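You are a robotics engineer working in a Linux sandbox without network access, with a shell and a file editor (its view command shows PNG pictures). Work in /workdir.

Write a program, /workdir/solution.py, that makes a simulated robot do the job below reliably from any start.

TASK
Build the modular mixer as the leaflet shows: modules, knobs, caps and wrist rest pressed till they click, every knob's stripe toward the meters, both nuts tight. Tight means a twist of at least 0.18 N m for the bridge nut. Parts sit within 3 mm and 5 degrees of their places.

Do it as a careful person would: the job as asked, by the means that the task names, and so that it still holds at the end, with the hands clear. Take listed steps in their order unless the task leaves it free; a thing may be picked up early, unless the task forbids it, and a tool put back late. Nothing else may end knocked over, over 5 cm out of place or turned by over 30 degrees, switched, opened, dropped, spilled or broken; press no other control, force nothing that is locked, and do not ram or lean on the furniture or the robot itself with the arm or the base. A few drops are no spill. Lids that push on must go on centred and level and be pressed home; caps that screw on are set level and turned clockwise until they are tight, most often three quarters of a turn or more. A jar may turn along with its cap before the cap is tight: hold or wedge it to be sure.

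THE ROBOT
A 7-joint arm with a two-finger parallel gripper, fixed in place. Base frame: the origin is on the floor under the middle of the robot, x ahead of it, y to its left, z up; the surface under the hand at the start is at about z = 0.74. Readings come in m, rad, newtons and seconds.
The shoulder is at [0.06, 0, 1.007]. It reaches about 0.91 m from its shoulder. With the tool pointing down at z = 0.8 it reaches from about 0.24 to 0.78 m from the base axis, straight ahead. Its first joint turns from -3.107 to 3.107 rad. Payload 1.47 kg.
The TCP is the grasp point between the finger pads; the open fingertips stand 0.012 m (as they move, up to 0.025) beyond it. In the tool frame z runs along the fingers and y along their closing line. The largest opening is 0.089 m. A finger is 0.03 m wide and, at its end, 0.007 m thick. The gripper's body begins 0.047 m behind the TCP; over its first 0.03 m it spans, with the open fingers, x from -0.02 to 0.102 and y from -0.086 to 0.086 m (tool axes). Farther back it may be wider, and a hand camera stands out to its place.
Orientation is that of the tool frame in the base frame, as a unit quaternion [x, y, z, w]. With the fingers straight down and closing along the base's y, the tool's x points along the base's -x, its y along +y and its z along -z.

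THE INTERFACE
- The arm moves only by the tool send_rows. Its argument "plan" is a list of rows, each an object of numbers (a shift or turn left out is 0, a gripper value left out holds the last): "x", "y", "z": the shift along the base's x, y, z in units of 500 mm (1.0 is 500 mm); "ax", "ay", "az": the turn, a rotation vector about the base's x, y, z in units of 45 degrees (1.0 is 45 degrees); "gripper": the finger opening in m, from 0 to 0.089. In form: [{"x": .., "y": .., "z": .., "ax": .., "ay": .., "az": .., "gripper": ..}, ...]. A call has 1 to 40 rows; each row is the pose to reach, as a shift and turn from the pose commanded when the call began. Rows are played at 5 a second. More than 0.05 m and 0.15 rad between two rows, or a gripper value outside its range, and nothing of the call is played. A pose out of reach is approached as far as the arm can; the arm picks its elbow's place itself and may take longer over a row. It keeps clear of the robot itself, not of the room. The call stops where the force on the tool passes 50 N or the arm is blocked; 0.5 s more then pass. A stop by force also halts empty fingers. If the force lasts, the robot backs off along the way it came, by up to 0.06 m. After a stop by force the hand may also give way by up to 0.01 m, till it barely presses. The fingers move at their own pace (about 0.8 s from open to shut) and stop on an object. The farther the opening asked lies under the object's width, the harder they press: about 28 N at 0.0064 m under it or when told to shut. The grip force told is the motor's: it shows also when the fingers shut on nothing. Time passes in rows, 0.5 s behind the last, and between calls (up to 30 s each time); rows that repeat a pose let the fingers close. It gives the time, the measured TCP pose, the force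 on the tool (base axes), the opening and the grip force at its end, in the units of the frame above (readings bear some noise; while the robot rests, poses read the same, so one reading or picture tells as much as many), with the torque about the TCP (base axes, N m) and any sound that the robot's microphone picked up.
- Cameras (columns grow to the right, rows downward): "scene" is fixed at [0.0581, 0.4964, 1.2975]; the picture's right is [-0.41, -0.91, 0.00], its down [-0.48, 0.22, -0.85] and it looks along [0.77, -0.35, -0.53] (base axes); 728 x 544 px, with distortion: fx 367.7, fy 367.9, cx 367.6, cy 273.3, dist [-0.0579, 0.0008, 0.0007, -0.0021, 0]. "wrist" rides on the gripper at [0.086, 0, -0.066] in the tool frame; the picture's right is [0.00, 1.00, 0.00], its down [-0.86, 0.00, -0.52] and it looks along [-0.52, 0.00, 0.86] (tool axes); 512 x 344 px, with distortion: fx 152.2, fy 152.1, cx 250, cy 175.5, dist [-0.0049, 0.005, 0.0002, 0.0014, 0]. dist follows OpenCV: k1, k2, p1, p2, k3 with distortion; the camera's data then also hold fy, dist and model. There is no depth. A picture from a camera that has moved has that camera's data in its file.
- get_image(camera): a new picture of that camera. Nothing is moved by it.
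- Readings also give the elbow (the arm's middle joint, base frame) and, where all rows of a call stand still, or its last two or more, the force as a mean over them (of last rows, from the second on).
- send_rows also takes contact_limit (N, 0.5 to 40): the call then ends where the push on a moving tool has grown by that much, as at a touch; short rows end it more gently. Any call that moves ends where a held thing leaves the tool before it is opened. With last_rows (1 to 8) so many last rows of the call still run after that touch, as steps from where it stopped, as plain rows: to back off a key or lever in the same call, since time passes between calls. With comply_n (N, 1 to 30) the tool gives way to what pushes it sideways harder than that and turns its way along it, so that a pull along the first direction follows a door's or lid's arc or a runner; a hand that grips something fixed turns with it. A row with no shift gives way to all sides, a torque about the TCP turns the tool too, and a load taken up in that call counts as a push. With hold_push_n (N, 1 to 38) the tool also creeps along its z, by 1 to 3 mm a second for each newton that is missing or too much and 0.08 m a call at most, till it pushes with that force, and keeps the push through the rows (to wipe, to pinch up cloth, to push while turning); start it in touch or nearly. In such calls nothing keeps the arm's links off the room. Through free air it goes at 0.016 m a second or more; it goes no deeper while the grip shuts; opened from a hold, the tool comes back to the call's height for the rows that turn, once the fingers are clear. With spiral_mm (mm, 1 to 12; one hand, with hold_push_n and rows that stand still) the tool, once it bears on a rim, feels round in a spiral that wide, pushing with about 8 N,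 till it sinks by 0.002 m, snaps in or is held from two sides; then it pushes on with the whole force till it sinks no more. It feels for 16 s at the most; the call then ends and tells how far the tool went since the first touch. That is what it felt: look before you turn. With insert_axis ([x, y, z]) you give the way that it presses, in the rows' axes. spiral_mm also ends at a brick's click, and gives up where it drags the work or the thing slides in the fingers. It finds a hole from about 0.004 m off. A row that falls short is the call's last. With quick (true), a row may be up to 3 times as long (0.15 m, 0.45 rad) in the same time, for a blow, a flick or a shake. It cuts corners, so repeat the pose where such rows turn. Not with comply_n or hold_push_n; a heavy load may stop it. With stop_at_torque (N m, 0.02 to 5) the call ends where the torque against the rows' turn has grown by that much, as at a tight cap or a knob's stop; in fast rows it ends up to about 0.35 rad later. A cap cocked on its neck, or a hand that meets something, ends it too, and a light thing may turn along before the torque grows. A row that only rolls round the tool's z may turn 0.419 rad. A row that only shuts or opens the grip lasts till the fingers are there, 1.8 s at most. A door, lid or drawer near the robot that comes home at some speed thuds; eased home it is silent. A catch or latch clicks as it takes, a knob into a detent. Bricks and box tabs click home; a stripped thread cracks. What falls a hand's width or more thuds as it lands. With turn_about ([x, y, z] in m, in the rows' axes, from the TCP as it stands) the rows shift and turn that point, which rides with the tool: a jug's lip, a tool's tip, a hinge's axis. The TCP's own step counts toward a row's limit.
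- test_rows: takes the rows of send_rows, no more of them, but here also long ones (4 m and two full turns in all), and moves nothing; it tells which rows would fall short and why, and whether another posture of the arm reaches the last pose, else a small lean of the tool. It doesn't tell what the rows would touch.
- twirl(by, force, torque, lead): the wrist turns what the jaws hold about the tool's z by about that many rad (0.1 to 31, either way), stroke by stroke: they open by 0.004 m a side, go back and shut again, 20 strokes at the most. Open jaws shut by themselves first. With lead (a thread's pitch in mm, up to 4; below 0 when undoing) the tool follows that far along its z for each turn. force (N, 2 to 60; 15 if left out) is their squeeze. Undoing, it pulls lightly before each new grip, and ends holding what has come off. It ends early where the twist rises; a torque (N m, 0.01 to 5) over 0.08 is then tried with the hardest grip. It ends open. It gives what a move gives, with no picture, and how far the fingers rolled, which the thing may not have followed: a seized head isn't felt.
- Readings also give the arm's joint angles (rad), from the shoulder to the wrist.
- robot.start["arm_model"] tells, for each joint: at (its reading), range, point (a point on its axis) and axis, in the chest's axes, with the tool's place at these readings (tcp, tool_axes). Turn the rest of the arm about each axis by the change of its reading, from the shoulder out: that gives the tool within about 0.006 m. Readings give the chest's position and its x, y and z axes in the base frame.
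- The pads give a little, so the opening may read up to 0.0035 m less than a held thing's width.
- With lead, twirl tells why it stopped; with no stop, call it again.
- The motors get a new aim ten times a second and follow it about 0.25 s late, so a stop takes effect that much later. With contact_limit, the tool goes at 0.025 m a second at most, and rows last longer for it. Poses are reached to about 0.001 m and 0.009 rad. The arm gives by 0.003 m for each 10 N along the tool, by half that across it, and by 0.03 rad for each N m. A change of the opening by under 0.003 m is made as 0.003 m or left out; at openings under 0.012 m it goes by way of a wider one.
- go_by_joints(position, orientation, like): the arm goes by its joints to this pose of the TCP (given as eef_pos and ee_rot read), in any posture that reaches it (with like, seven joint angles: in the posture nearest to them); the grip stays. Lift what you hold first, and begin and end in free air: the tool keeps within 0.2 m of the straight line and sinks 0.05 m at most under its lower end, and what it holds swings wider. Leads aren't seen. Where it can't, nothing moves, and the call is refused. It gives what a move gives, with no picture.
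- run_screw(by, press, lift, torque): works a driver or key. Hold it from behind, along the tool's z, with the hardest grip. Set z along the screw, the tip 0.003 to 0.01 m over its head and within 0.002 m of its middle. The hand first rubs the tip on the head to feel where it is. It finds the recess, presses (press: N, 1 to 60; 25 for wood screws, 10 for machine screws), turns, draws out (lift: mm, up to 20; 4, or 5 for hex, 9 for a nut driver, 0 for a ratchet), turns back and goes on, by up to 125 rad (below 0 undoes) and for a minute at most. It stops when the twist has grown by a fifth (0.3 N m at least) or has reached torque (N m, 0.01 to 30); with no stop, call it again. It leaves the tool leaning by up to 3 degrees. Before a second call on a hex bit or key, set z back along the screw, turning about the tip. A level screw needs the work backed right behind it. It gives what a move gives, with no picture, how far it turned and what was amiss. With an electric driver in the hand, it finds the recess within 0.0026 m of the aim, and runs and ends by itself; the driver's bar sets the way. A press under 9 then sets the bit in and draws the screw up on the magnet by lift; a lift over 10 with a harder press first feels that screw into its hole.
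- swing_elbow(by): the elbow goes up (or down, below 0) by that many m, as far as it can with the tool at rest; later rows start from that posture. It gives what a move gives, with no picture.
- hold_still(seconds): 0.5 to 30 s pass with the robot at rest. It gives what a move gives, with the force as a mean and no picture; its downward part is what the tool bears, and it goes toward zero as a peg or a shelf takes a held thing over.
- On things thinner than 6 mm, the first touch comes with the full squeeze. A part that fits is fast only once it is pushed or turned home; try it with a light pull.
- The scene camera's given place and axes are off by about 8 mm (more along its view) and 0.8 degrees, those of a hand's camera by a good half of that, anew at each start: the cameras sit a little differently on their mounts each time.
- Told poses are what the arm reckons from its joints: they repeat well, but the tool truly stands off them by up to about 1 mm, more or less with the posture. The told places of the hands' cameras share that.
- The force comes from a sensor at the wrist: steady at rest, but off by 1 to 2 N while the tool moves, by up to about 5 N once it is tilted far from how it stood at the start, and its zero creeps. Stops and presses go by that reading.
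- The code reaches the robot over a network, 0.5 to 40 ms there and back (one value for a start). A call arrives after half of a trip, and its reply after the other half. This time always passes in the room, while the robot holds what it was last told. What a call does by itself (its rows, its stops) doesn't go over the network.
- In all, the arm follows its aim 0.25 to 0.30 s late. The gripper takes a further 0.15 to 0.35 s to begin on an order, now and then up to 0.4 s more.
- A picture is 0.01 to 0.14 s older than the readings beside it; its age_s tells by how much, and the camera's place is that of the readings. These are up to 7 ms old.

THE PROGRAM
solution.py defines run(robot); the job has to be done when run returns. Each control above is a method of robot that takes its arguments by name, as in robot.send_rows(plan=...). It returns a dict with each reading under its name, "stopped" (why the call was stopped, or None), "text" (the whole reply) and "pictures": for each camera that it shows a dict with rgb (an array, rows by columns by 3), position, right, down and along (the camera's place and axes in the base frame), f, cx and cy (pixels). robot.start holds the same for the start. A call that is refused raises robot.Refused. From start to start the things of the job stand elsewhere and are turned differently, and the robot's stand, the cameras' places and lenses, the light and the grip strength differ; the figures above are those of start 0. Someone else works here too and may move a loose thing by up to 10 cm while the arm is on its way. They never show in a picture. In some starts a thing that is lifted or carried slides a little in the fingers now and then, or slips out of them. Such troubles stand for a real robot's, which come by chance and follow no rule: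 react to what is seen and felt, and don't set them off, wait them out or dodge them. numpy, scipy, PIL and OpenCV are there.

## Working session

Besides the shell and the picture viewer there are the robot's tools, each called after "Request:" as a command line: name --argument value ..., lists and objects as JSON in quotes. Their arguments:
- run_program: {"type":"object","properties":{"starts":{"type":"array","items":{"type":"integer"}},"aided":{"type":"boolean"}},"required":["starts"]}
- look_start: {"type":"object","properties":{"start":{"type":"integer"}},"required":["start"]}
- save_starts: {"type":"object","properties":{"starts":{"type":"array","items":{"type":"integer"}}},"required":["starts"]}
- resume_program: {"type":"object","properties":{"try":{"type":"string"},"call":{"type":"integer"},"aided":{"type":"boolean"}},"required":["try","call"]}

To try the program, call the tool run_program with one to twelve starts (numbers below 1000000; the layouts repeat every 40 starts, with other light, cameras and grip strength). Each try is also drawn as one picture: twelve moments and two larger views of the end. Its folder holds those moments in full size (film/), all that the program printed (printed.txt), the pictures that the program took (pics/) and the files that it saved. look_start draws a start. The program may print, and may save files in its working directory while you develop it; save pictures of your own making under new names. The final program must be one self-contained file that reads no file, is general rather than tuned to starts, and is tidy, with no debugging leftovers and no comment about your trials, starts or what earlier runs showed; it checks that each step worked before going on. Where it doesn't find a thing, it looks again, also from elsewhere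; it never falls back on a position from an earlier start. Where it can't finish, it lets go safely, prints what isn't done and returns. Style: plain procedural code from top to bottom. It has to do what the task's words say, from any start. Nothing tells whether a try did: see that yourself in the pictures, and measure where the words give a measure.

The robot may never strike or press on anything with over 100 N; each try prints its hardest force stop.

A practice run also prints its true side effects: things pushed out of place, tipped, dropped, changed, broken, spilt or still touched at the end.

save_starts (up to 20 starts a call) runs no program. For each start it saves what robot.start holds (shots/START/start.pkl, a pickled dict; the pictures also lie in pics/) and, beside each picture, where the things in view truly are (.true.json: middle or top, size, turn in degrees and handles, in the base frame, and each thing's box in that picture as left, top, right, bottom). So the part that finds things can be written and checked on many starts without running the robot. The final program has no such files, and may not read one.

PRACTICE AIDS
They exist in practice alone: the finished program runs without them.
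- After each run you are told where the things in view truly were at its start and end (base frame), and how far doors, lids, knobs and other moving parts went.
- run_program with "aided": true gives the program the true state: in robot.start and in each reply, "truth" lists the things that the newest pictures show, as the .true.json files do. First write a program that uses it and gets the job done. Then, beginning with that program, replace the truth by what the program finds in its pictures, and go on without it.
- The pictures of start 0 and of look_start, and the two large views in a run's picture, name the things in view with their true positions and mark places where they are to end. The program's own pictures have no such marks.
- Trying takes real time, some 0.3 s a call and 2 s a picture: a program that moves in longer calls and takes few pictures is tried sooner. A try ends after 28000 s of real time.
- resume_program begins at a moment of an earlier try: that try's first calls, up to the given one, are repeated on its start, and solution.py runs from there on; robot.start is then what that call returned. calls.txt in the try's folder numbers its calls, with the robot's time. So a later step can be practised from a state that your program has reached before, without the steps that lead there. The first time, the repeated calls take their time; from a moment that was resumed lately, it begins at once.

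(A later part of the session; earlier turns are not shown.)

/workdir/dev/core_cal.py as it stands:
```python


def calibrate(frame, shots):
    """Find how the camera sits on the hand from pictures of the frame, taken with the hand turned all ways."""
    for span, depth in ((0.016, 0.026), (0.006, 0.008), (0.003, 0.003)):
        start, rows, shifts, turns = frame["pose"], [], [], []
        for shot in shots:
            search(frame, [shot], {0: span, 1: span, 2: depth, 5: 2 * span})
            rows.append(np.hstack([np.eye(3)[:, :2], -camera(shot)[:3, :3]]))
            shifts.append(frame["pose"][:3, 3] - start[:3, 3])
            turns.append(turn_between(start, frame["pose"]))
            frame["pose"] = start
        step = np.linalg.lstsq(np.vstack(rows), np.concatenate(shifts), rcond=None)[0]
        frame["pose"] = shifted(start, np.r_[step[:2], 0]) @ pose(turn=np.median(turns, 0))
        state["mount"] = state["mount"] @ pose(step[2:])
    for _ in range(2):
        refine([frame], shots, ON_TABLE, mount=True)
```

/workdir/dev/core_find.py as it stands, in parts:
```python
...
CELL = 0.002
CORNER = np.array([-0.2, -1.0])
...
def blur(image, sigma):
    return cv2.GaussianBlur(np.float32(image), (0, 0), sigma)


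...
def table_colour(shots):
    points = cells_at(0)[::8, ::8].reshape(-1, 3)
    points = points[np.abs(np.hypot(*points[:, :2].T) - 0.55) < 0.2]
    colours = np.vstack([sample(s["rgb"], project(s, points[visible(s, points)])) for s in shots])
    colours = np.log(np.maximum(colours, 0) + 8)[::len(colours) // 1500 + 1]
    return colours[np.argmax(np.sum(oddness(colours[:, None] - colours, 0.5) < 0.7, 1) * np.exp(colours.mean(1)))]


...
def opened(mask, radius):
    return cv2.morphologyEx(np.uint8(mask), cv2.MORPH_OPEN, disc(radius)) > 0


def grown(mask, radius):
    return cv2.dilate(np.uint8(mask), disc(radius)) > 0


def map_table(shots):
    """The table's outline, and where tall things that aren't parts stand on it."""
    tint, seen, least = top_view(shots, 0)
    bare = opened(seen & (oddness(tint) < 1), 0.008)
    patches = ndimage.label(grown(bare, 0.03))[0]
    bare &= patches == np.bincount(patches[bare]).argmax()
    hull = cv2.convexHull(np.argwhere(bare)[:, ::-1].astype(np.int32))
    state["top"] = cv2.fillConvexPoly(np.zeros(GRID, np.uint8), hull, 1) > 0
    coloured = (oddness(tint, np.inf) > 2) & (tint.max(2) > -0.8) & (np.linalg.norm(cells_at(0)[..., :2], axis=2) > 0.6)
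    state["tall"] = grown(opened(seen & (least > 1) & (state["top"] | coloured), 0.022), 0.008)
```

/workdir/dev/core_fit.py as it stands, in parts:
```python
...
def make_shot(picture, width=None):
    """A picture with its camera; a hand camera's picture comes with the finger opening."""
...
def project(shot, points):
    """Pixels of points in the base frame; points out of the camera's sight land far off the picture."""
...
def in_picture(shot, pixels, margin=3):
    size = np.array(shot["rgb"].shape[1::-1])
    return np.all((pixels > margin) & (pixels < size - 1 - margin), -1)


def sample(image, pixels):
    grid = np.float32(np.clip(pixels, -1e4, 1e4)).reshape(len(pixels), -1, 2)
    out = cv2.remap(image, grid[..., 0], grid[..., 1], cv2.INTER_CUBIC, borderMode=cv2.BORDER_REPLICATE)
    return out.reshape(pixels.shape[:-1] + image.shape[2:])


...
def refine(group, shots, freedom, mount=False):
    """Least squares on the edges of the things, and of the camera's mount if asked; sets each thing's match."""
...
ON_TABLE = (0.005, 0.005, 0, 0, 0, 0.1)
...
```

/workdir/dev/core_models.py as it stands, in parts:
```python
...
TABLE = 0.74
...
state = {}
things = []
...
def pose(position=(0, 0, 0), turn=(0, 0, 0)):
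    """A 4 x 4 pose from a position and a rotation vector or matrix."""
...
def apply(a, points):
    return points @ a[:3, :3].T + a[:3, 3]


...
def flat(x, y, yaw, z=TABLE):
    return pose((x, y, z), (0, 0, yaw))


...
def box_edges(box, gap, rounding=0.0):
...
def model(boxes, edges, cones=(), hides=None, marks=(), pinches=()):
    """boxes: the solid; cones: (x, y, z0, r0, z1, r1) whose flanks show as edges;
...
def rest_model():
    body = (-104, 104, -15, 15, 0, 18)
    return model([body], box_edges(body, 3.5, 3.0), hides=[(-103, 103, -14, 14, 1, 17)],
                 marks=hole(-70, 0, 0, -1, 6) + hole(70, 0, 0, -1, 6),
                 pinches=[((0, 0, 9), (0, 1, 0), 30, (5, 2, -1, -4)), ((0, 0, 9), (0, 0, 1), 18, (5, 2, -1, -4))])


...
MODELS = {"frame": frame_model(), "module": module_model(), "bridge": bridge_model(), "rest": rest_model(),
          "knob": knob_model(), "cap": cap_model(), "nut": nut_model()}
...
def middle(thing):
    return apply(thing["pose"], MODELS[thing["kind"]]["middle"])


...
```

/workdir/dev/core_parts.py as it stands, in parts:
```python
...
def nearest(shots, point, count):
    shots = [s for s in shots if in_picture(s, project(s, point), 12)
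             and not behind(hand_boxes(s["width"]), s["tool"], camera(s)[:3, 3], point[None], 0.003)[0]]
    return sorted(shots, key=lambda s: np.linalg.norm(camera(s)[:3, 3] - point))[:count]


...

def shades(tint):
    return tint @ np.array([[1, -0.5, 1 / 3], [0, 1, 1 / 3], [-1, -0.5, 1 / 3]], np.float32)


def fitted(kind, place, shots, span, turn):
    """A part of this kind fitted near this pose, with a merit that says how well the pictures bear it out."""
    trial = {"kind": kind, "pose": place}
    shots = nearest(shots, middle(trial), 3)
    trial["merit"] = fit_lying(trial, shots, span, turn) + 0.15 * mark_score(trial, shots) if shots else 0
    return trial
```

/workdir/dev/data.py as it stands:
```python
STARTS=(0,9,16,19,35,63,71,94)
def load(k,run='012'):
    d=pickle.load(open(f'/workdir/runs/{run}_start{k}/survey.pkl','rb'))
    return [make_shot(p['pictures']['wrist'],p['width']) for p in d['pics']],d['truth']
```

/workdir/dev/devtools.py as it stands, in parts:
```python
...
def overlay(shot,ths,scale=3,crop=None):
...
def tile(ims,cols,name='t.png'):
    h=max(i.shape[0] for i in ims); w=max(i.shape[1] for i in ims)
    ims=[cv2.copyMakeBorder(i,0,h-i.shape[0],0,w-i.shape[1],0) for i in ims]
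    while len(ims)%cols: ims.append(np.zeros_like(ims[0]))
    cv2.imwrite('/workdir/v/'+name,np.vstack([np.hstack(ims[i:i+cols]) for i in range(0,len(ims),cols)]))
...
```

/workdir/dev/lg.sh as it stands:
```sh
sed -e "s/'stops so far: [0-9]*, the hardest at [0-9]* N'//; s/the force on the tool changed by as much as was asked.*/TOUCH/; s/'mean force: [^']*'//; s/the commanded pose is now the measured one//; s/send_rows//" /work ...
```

```bash
cd /workdir; cat > dev/f6.py <<'E'
FILES=['core_models.py','core_fit.py','core_cal.py','core_find.py','core_parts.py','devtools.py','data.py']
exec(open('/workdir/dev/load.py').read())
M=pickle.load(open('/workdir/dev/mounts.pkl','rb')); L={**pickle.load(open('/workdir/dev/long0.pkl','rb')),**pickle.load(open('/workdir/dev/long35.pkl','rb'))}
D=[]
for k in STARTS:
    shots,tr=load(k); state['mount']=M[k]; r=[h for h in L[k] if h['kind']=='rest'][0]
    D.append((M[k],nearest(shots,middle(r),5),r['pose']))
def Ld(run,n):
    d=pickle.load(open(f'/workdir/runs/{run}_start6/{n}.pkl','rb')); return make_shot(d['pictures']['wrist'],d['width'])
m6=pose((-0.0001,-0.0008,-0.0053),(0.002,0.0055,0.0035))
D.append((m6,[Ld('010','rea')],flat(0.356,0.442,np.radians(-80.3))))
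def sc(p):
    l,w,h,r=p; body=(-l,l,-w,w,0,h)
    MODELS['rest']=model([body],box_edges(body,3.5,r),hides=[(-l+r/3,l-r/3,-w+r/3,w-r/3,r/3,h-r/3)])
    out=[]
    for m,sh,T in D:
        state['mount']=m; t={'kind':'rest','pose':T}; things[:]=[t]; refine([t],sh,ON_TABLE); out.append(t['match'])
    return np.mean(out[:-1])*.75+out[-1]*.25,out[-1]
p=np.array([104,15,18,3.]); best=sc(p); print(best)
for st in (1,0.5,0.25):
  for rep in range(3):
    for i in range(4):
        for s in (st,-st):
            q=p.copy(); q[i]+=s
            if q[3]<0: continue
            v=sc(q)
            if v[0]>best[0]: p,best=q,v
  print(p,best)
sc(p); ims=[]
for m,sh,T in (D[-1],D[2],D[7]):
    state['mount']=m; t={'kind':'rest','pose':T}; things[:]=[t]; refine([t],sh,ON_TABLE); ims.append(overlay(sh[0],[t],4,(700,900)))
tile(ims,3)
E
python3 dev/f6.py; python3 - <<'E'
import json,glob
for f in glob.glob('/workdir/shots/*/pics/*.true.json'):
    for t in json.load(open(f))['things']:
        if 'rest' in t['name'] or 'nut' in t['name']: print(f.split('/')[3],t)
E
```

```text
(np.float64(0.7487772860513787), np.float64(0.7937335757965659))
[103.  15.  17.   4.] (np.float64(0.8654199354589294), np.float64(0.943075761965013))
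[103.   15.   16.5   3.5] (np.float64(0.868814474948531), np.float64(0.9455968643534624))
[102.75  15.    16.5    3.5 ] (np.float64(0.8691128973567606), np.float64(0.9447682777728876))
```

View /workdir/v/t.png

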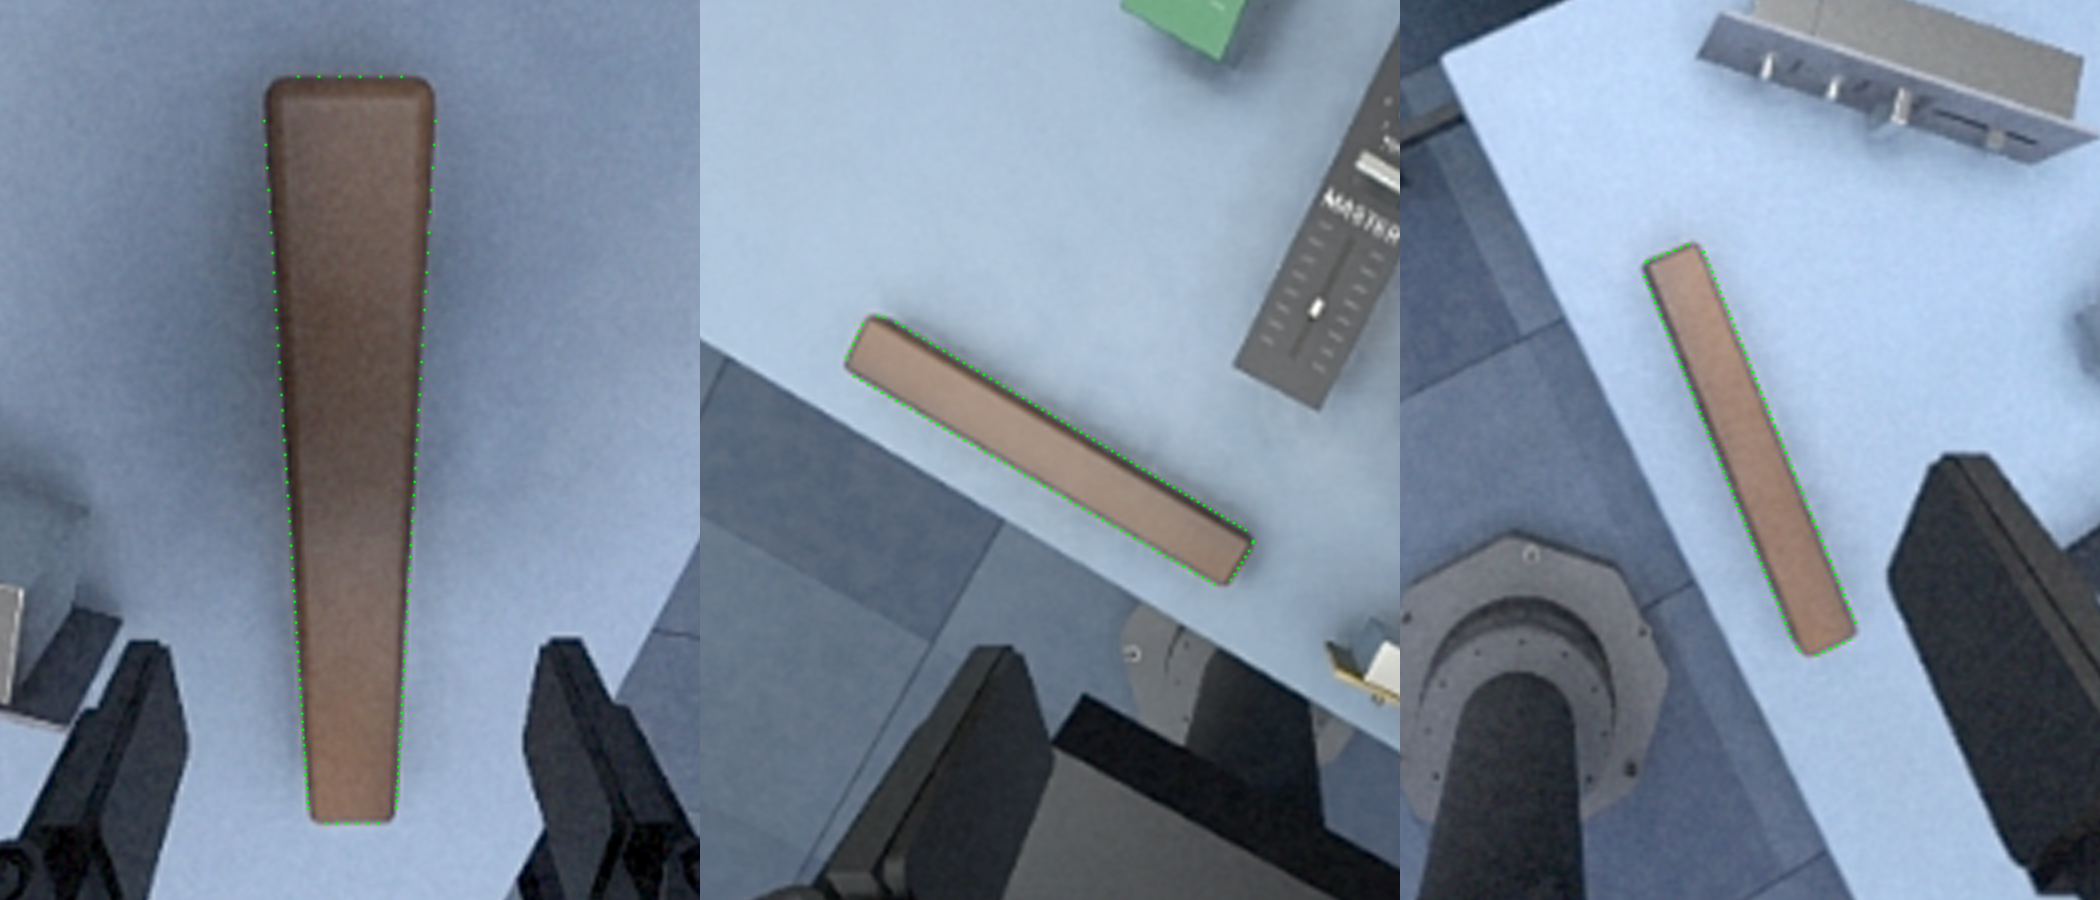

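```bash
cd /workdir; sed -i 's/body = (-104, 104, -15, 15, 0, 18)/body = (-103, 103, -15, 15, 0, 16.5)/; s/box_edges(body, 3.5, 3.0), hides=\[(-103, 103, -14, 14, 1, 17)\]/box_edges(body, 3.5, 3.5), hides=[(-102, 102, -14, 14, 1, 15.5)]/' dev/core_models.py; cat dev/e_common.py; sed -n 1,60p dev/e3.py; sh dev/lg.sh 009 170 | sed -n 18,62p; sed -n 1,12p runs/009_start6/calls.txt | cut -c1-200
```

```text
def pick(t,G,w,opening,tag):
    # G: tool pose in the part's frame with its origin at the shut fingertips
    T=t['pose']@G@pose((0,0,-fingertip(w)))
    goto(shifted(T,-T[:3,2]*0.05),grip=0.07)
    s=look(tag+'a'); fit_lying(t,[s],0.003,0.03); note('fit',t['name'],desc(t['pose']),t['match']); save(tag+'a',s,[t])
    state['tool']=s['tool']
    T=t['pose']@G@pose((0,0,-fingertip(w)))
    move(shifted(T,-T[:3,2]*0.03),opening,hold=3)
    move(T,step=0.01,hold=1)
    grip(0.0,4)
    t['grip']=inverse(state['tool'])@t['pose']
    r=move(shifted(T,UP*0.05),step=0.015,hold=2)
    if r['stopped']:
        del t['grip']; note('SLIP'); grip(0.07,5); s=look(tag+'s'); fit_lying(t,[s],0.012,0.15); save(tag+'s',s,[t])
        return pick(t,G,w,opening,tag)
    inhand(t,tag+'b')
def inhand(t,tag):
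    s=look(tag); g0=t['grip'].copy()
    search(t,[s],{0:0.002,1:0.002,4:0.04}); refine([t],[s],(0.002,0.002,0.0005,0.02,0.03,0.03 if t['kind']!='knob' else 0.2))
    note('inhand',desc(t['grip']@inverse(g0)),t['match']); save(tag,s,[t]); return s
def steps(n,d,lim=35):
    for i in range(n):
        r=move(shifted(state['tool'],-UP*d),step=0.001,hold=2)
        if r['wrist_force'][2]>lim or 'click' in r['text']: break
def put(t,seat,tag,target,hover=0.025,forces=(8,14,20,26)):
    goto(shifted(seat(),UP*hover)@inverse(t['grip']),0.89)
    s=inhand(t,tag+'c'); refine([target],[s],ON_TABLE); note('target',desc(target['pose']),target['match']); save(tag+'c',s,[t,target])
    truth(state['last_look'],t['pose'][:3,3]); note('fit',desc(t['pose']))
    state['tool']=s['tool']
    move(shifted(seat(),UP*0.016)@inverse(t['grip']),step=0.01)
    r=move(shifted(seat(),-UP*0.002)@inverse(t['grip']),step=0.001,contact_limit=3)
    note('above seat',(state['seen']@t['grip']-seat())[2,3]*1000)
    for f in forces:
        r=play([state['tool']]*6,hold_push_n=f)
        note('above seat',(state['seen']@t['grip']-seat())[2,3]*1000)
        if 'heard' in r['text']: break
    grip(0.028); del t['grip']; t['pose']=seat()
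    move(shifted(state['tool'],UP*0.05),0.06); s=look(tag+'f'); refine([t],[s],(0.002,0.002,0.002,0,0,0.2)); note('seated',desc(inverse(seat())@t['pose']),t['match']); save(tag+'f',s,[t])
    truth(state['last_look'],t['pose'][:3,3]); note('seat',desc(seat()))
def run(robot):
    begin(robot,79); W=setup6(); fr=W['frame']
    for n in ('mic','master'): W[n]['pose']=fr['pose']@local(BAYS[n],-3,7.7)
    move(shifted(state['tool'],UP*0.04))
    for name,mod,y,dx,dyaw,g in (('k0','mic',62,0,0,0),('k1','mic',28,0,15,np.pi/2),('k2','master',62,1.5,0,np.pi/2)):
        t=W[name]; m=W[mod]
        pick(t,down([0,0,0.004],g),0.018,0.032,name)
        put(t,lambda: m['pose']@local(dx,y,38.5)@pose(turn=(0,0,np.radians(dyaw))),name,m)
    for name,mod,dx in (('c0','mic',0),('c1','master',1.0)):
        t=W[name]; m=W[mod]
        pick(t,down([0,0,0.004],np.pi/2),0.016,0.03,name)
        put(t,lambda: m['pose']@local(dx,-58,38),name,m)
   TRUTH push-on knob [0.536, 0.067, 0.821] -90.0 2 [0.811, 0.83]
fit (536.4 66.5 810.8 | -88.7 -0.2 -0.4)
96   t137.1 p[0.5375, 0.0652, 0.8325] F[0.2, -0.1, 0.0] T[0.03, 0.03, 0.01] w0.0187 g28.3 []
97  {'contact_limit': 3} t139.8 p[0.5371, 0.0647, 0.8235] F[-1.0, -1.6, -0.6] T[-0.04, 0.02, 0.0] w0.0187 g27.8 [, "stopped in row 11: TOUCH
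above seat 8.063568748419181
98  {'hold_push_n': 8} t141.6 p[0.5376, 0.0646, 0.8161] F[-3.9, -3.6, 7.7] T[-0.1, 0.14, 0.0] w0.0187 g27.8 [, ]
above seat 0.6636191910721623
99  {'hold_push_n': 14} t143.3 p[0.537, 0.0643, 0.8153] F[-7.5, -3.8, 14.3] T[-0.1, 0.23, 0.03] w0.0187 g27.9 [, 'heard: snap', ]
above seat -0.1363963454802386
100   t145.7 p[0.537, 0.0644, 0.8154] F[0.1, 0.1, 0.1] T[0.01, 0.02, -0.01] w0.0281 g0.1 [, ]
101   t146.8 p[0.5374, 0.0658, 0.8587] F[0.1, -0.1, 0.1] T[0.02, 0.02, 0.0] w0.06 g0.1 []
seated (1.1 0.2 0.0 | -1.1 -0.0 -0.0) 0.8936045929265063
   TRUTH push-on knob [0.537, 0.066, 0.795] -91.0 0 [0.786, 0.804]
seat (537.9 66.8 786.2 | -89.2 -0.0 0.0)
103   t147.7 p[0.537, 0.0653, 0.8932] F[0.1, 0.0, 0.1] T[0.02, 0.02, -0.01] w0.06 g0.1 []
104   t149.9 p[0.4204, -0.2205, 0.8932] F[0.3, -0.3, 0.0] T[0.06, 0.06, -0.01] w0.0701 g0.1 []
105   t151.2 p[0.4193, -0.2198, 0.8124] F[0.4, -0.1, 0.3] T[0.03, 0.06, 0.0] w0.0701 g0.1 []
fit k1 (421.1 -221.8 740.0 | -120.9 -0.0 0.0) 0.9076438000151904
107   t152.7 p[0.4208, -0.2208, 0.7996] F[0.2, -0.2, 0.0] T[0.04, 0.04, 0.01] w0.0319 g0.0 [, ]
108   t154.2 p[0.4209, -0.2212, 0.7693] F[0.2, 0.1, 0.1] T[0.0, 0.03, 0.0] w0.0319 g0.1 []
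109   t156.2 p[0.4208, -0.2212, 0.7693] F[0.2, 0.1, 0.2] T[0.0, 0.02, 0.0] w0.0187 g27.6 [, ]
110   t157.9 p[0.4217, -0.2213, 0.8197] F[0.1, -0.1, 0.0] T[0.03, 0.02, 0.01] w0.0187 g28.0 [, ]
inhand (-0.5 0.2 0.3 | 1.1 1.4 0.4) 0.8655095380845639
112   t158.9 p[0.4213, -0.2213, 0.8911] F[0.3, 0.0, 0.1] T[0.02, 0.05, 0.01] w0.0187 g27.5 []
113   t161.8 p[0.5046, 0.0659, 0.8913] F[0.1, -0.1, -0.1] T[0.02, 0.02, 0.0] w0.0187 g28.2 []
114   t163.8 p[0.504, 0.0673, 0.8413] F[0.1, 0.0, 0.1] T[0.02, 0.04, 0.0] w0.0187 g27.9 []
inhand (-0.5 0.1 0.3 | 0.1 0.7 0.2) 0.8667170110605761
target (475.3 66.0 747.7 | -89.6 -0.0 0.0) 0.723122888994916
   TRUTH push-on knob [0.504, 0.067, 0.821] -74.0 1 [0.812, 0.83]
fit (504.4 66.9 811.2 | -74.5 -0.1 1.0)
116   t164.9 p[0.5044, 0.0669, 0.8323] F[0.2, 0.0, 0.1] T[0.02, 0.05, 0.0] w0.0187 g27.8 []
117  {'contact_limit': 3} t169.2 p[0.5044, 0.0668, 0.8172] F[-0.1, -0.1, 0.8] T[0.0, 0.02, 0.01] w0.0187 g28.0 [, "stopped in row 19: TOUCH
above seat 1.498656629804973
118  {'hold_push_n': 8} t170.9 p[0.5049, 0.0668, 0.8167] F[-3.3, -0.9, 8.4] T[-0.02, 0.1, 0.0] w0.0187 g28.1 [, ]
above seat 0.9986566298049171
119  {'hold_push_n': 14} t172.6 p[0.5043, 0.0666, 0.8158] F[-7.0, -1.4, 15.6] T[-0.02, 0.17, 0.0] w0.0187 g27.9 [, 'heard: snap', ]
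above seat 0.09802990725116256
120   t174.6 p[0.5043, 0.0666, 0.8158] F[0.0, 0.1, 0.1] T[0.0, 0.01, 0.0] w0.0281 g0.2 [, ]
121   t175.7 p[0.5034, 0.067, 0.8597] F[0.1, 0.0, -0.1] T[0.01, 0.04, -0.01] w0.06 g0.0 []
seated (0.4 1.0 0.7 | -0.3 -0.0 0.0) 0.9005104403422602
   TRUTH push-on knob [0.503, 0.066, 0.795] -74.0 0 [0.786, 0.804]
seat (503.3 66.2 786.2 | -74.6 -0.0 0.0)
123   t176.6 p[0.5031, 0.0662, 0.8936] F[0.2, -0.2, 0.0] T[0.06, 0.03, -0.01] w0.06 g0.1 []
124   t178.9 p[0.6701, -0.0958, 0.8933] F[0.4, 0.2, 0.1] T[-0.01, 0.07, 0.01] w0.0701 g0.0 []
125   t180.3 p[0.669, -0.0968, 0.8124] F[0.1, 0.1, 0.3] T[0.01, 0.02, 0.0] w0.0701 g0.0 []
1 2.2 s send_rows
2 6.5 s send_rows
3 9.8 s send_rows
4 10.9 s send_rows
5 10.9 s get_image
6 12.4 s send_rows
7 13.9 s send_rows
8 15.7 s send_rows
9 17.4 s send_rows
10 17.4 s get_image
11 18.5 s send_rows
12 20.8 s send_rows
```

```bash
cd /workdir; grep -n -i "left the tool\|held\|twirl\|stroke\|thud" runs/0{08,09,10,11}_start6/log.txt | cut -c1-420 | head -12; sed -n 1,40p dev/exp_move.py | grep -n "log\|text" | cut -c1-260
```

```text
runs/008_start6/log.txt:25:53 send_rows  t73.9 p[0.5018, 0.2595, 0.8548] F[0.1, -0.3, 0.0] T[0.05, 0.03, 0.0] w0.0 g22.2 ['stops so far: 1, the hardest at 50 N', 'stopped in row 5: the held thing left the tool; the commanded pose is now the measured one']
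runs/010_start6/log.txt:28:205 send_rows  t282.4 p[0.6526, -0.3146, 0.9212] F[0.1, -0.1, -0.5] T[0.04, 0.01, 0.01] w0.0343 g1.5 ['heard: thud', 'stops so far: 1, the hardest at 50 N']
runs/010_start6/log.txt:29:206 send_rows  t283.1 p[0.6506, -0.3083, 0.9206] F[0.2, 0.0, -0.1] T[0.02, 0.03, 0.0] w0.0 g22.5 ['stops so far: 1, the hardest at 50 N', 'stopped in row 1: the held thing left the tool; the commanded pose is now the measured one']
runs/010_start6/log.txt:111:258 twirl {'by': 12, 'force': 15, 'torque': 0.25, 'lead': 1.0} t407.9 p[0.584, -0.0882, 0.851] F[0.2, 0.4, 0.1] T[-0.05, 0.05, -0.01] w0.0389 g0.0 ['mean force: [0.26, 0.55, 0.08]', 'stops so far: 1, the hardest at 50 N', 'fingers rolled: 12.008', 'strokes: 6']
runs/010_start6/log.txt:126:strokes: 6
runs/010_start6/log.txt:128:260 twirl {'by': 12, 'force': 15, 'torque': 0.25, 'lead': 1.0} t458.6 p[0.584, -0.0884, 0.8494] F[0.4, 0.4, 0.2] T[-0.05, 0.08, 0.0] w0.0389 g0.1 ['mean force: [0.44, 0.42, 0.09]', 'stops so far: 1, the hardest at 50 N', 'fingers rolled: 12.008', 'strokes: 6']
runs/010_start6/log.txt:143:strokes: 6
runs/010_start6/log.txt:145:262 twirl {'by': 12, 'force': 15, 'torque': 0.25, 'lead': 1.0} t500.8 p[0.5833, -0.0881, 0.8475] F[0.2, 0.4, 0.1] T[-0.04, 0.04, 0.0] w0.0396 g0.1 ['mean force: [0.27, 0.5, 0.12]', 'stops so far: 1, the hardest at 50 N', 'fingers rolled: 12.008', 'strokes: 5']
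runs/010_start6/log.txt:160:strokes: 5
3:    with open('log.txt','a') as f: print(*a,file=f)
6:    extra=[l[:230] for l in r['text'].split('\n') if l.split(':')[0] not in SKIP]
25:    state['tool']=state['seen'] if r['stopped'] or 'out of reach' in r['text'] or 'hold_push_n' in kw else poses[-1]grep: runs/011_start6/log.txt: No such file or directory
```

```bash
cd /workdir; python3 - <<'E'
s=open('dev/core_find.py').read()
s=s[:s.index('    state["tall"] = ')]+'''    tall = opened(seen & (least > 1) & (state["top"] | coloured), 0.03)
    state["tall"] = np.float32(grown(tall, 0.012)) * 0.3
    paper = ndimage.label(opened(tall & (np.abs(shades(blur(tint, 3)) - (0.35, 0, 0)) < (0.3, 0.15, 0.9)).all(2), 0.02))[0]
    if paper.any():
        leaflet = paper == np.bincount(paper[paper > 0]).argmax()
        rim = cv2.approxPolyDP(cv2.convexHull(np.argwhere(leaflet).astype(np.int32)), 2, True)[:, 0] * CELL + CORNER
        sides = np.roll(rim, -1, 0) - rim
        foot = np.argmax(np.cross(sides, rim) * (np.linalg.norm(sides, axis=1) > 0.2) / np.linalg.norm(rim + sides / 2, axis=1) * -1)
        state["foot"] = rim[foot], sides[foot]


def shades(tint):
    """A tint as redness, greenness and brightness."""
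    return tint @ np.array([[1, -0.5, 1 / 3], [0, 1, 1 / 3], [-1, -0.5, 1 / 3]], np.float32)
'''
open('dev/core_find.py','w').write(s)
s=open('dev/core_parts.py').read()
a=s.index('def shades'); b=s.index('def fitted')
open('dev/core_parts.py','w').write(s[:a]+s[b:])
E
cat > dev/f7.py <<'E'
FILES=['core_models.py','core_fit.py','core_cal.py','core_find.py','core_parts.py','devtools.py','data.py']
exec(open('/workdir/dev/load.py').read())
import warnings; warnings.simplefilter('ignore')
M=pickle.load(open('/workdir/dev/mounts.pkl','rb')); FR=pickle.load(open('/workdir/dev/frames.pkl','rb')); L={**pickle.load(open('/workdir/dev/long0.pkl','rb')),**pickle.load(open('/workdir/dev/long35.pkl','rb'))}
for k in STARTS:
    shots,tr=load(k); state['mount']=M[k]; things[:]=[FR[k]]+L[k]; state['table']=table_colour(shots[:8]); map_table(shots)
    p,d=state['foot']; ln=np.linalg.norm(d); d=d/ln; n=np.array([-d[1],d[0]]); n*=np.sign(n@p); best=[]
    u,v=np.meshgrid(np.arange(0,ln,0.003),np.arange(0.01,0.22,0.003))
    for off in np.arange(-0.012,0.0121,0.004):
      for lean in range(6,40,2):
        a=np.radians(lean); P=np.dstack([p+u[...,None]*d+(off+v[...,None]*np.sin(a))*n,TABLE+v*np.cos(a)])
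        I=[];W=[]
        for s in shots[:8]:
            px=project(s,P); g=sample(s['rgb'],px).mean(2); I.append(g-blur(g,5)); W.append(in_picture(s,px))
        I=np.array(I);W=np.array(W); m=(I*W).sum(0)/np.maximum(W.sum(0),1); ok=W.sum(0)>1
        best.append((((I-m)**2*W)[:,ok].sum()/((I**2*W)[:,ok].sum()),lean,off))
    c=apply(FR[k]['pose'],MODELS['frame']['corners'])[:,:2]
    print(k,p,'len %.2f'%ln,np.round(min(best),3),'gap to frame %.3f'%np.min((p-c)@n))
E
python3 dev/f7.py
```

```text
0 [1.076 0.052] len 0.35 [ 0.113  8.    -0.012] gap to frame 0.365
9 [0.986 0.334] len 0.14 [ 0.43  38.     0.012] gap to frame 0.143
16 [ 1.002 -0.226] len 0.27 [ 0.905 14.    -0.012] gap to frame 0.372
19 [0.916 0.336] len 0.01 [ 0.007 16.     0.012] gap to frame 0.208
35 [0.802 0.818] len 0.26 [   nan  6.    -0.012] gap to frame 0.304
63 [ 1.03  -0.362] len 0.43 [   nan  6.    -0.012] gap to frame 0.493
71 [1.098 0.02 ] len 0.28 [ 0.371 32.    -0.012] gap to frame 0.288
94 [ 1.022 -0.144] len 0.33 [   nan  6.    -0.012] gap to frame 0.420
```

```bash
cd /workdir; python3 - <<'E'
s=open('dev/core_find.py').read()
a=s.index('        foot = np.argmax'); b=s.index('        state["foot"]')
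s=s[:a]+'''        foot = np.argmin(np.linalg.norm(rim + sides / 2, axis=1) + (np.linalg.norm(sides, axis=1) < 0.2))
'''+s[b:]
open('dev/core_find.py','w').write(s)
E
python3 dev/f7.py
```

```text
0 [0.882 0.422] len 0.39 [ 0.174 26.    -0.004] gap to frame 0.108
9 [0.698 0.29 ] len 0.35 [ 0.026 30.    -0.004] gap to frame 0.088
16 [0.694 0.158] len 0.37 [ 0.054 30.    -0.004] gap to frame 0.041
19 [0.826 0.266] len 0.29 [ 0.015 30.    -0.004] gap to frame 0.063
35 [0.34  0.732] len 0.36 [ 0.022 30.    -0.004] gap to frame 0.045
63 [0.688 0.098] len 0.35 [ 0.084 30.    -0.008] gap to frame 0.105
71 [0.8   0.254] len 0.36 [ 0.046 32.    -0.008] gap to frame 0.071
94 [0.782 0.164] len 0.30 [ 0.043 28.    -0.004] gap to frame 0.172
```

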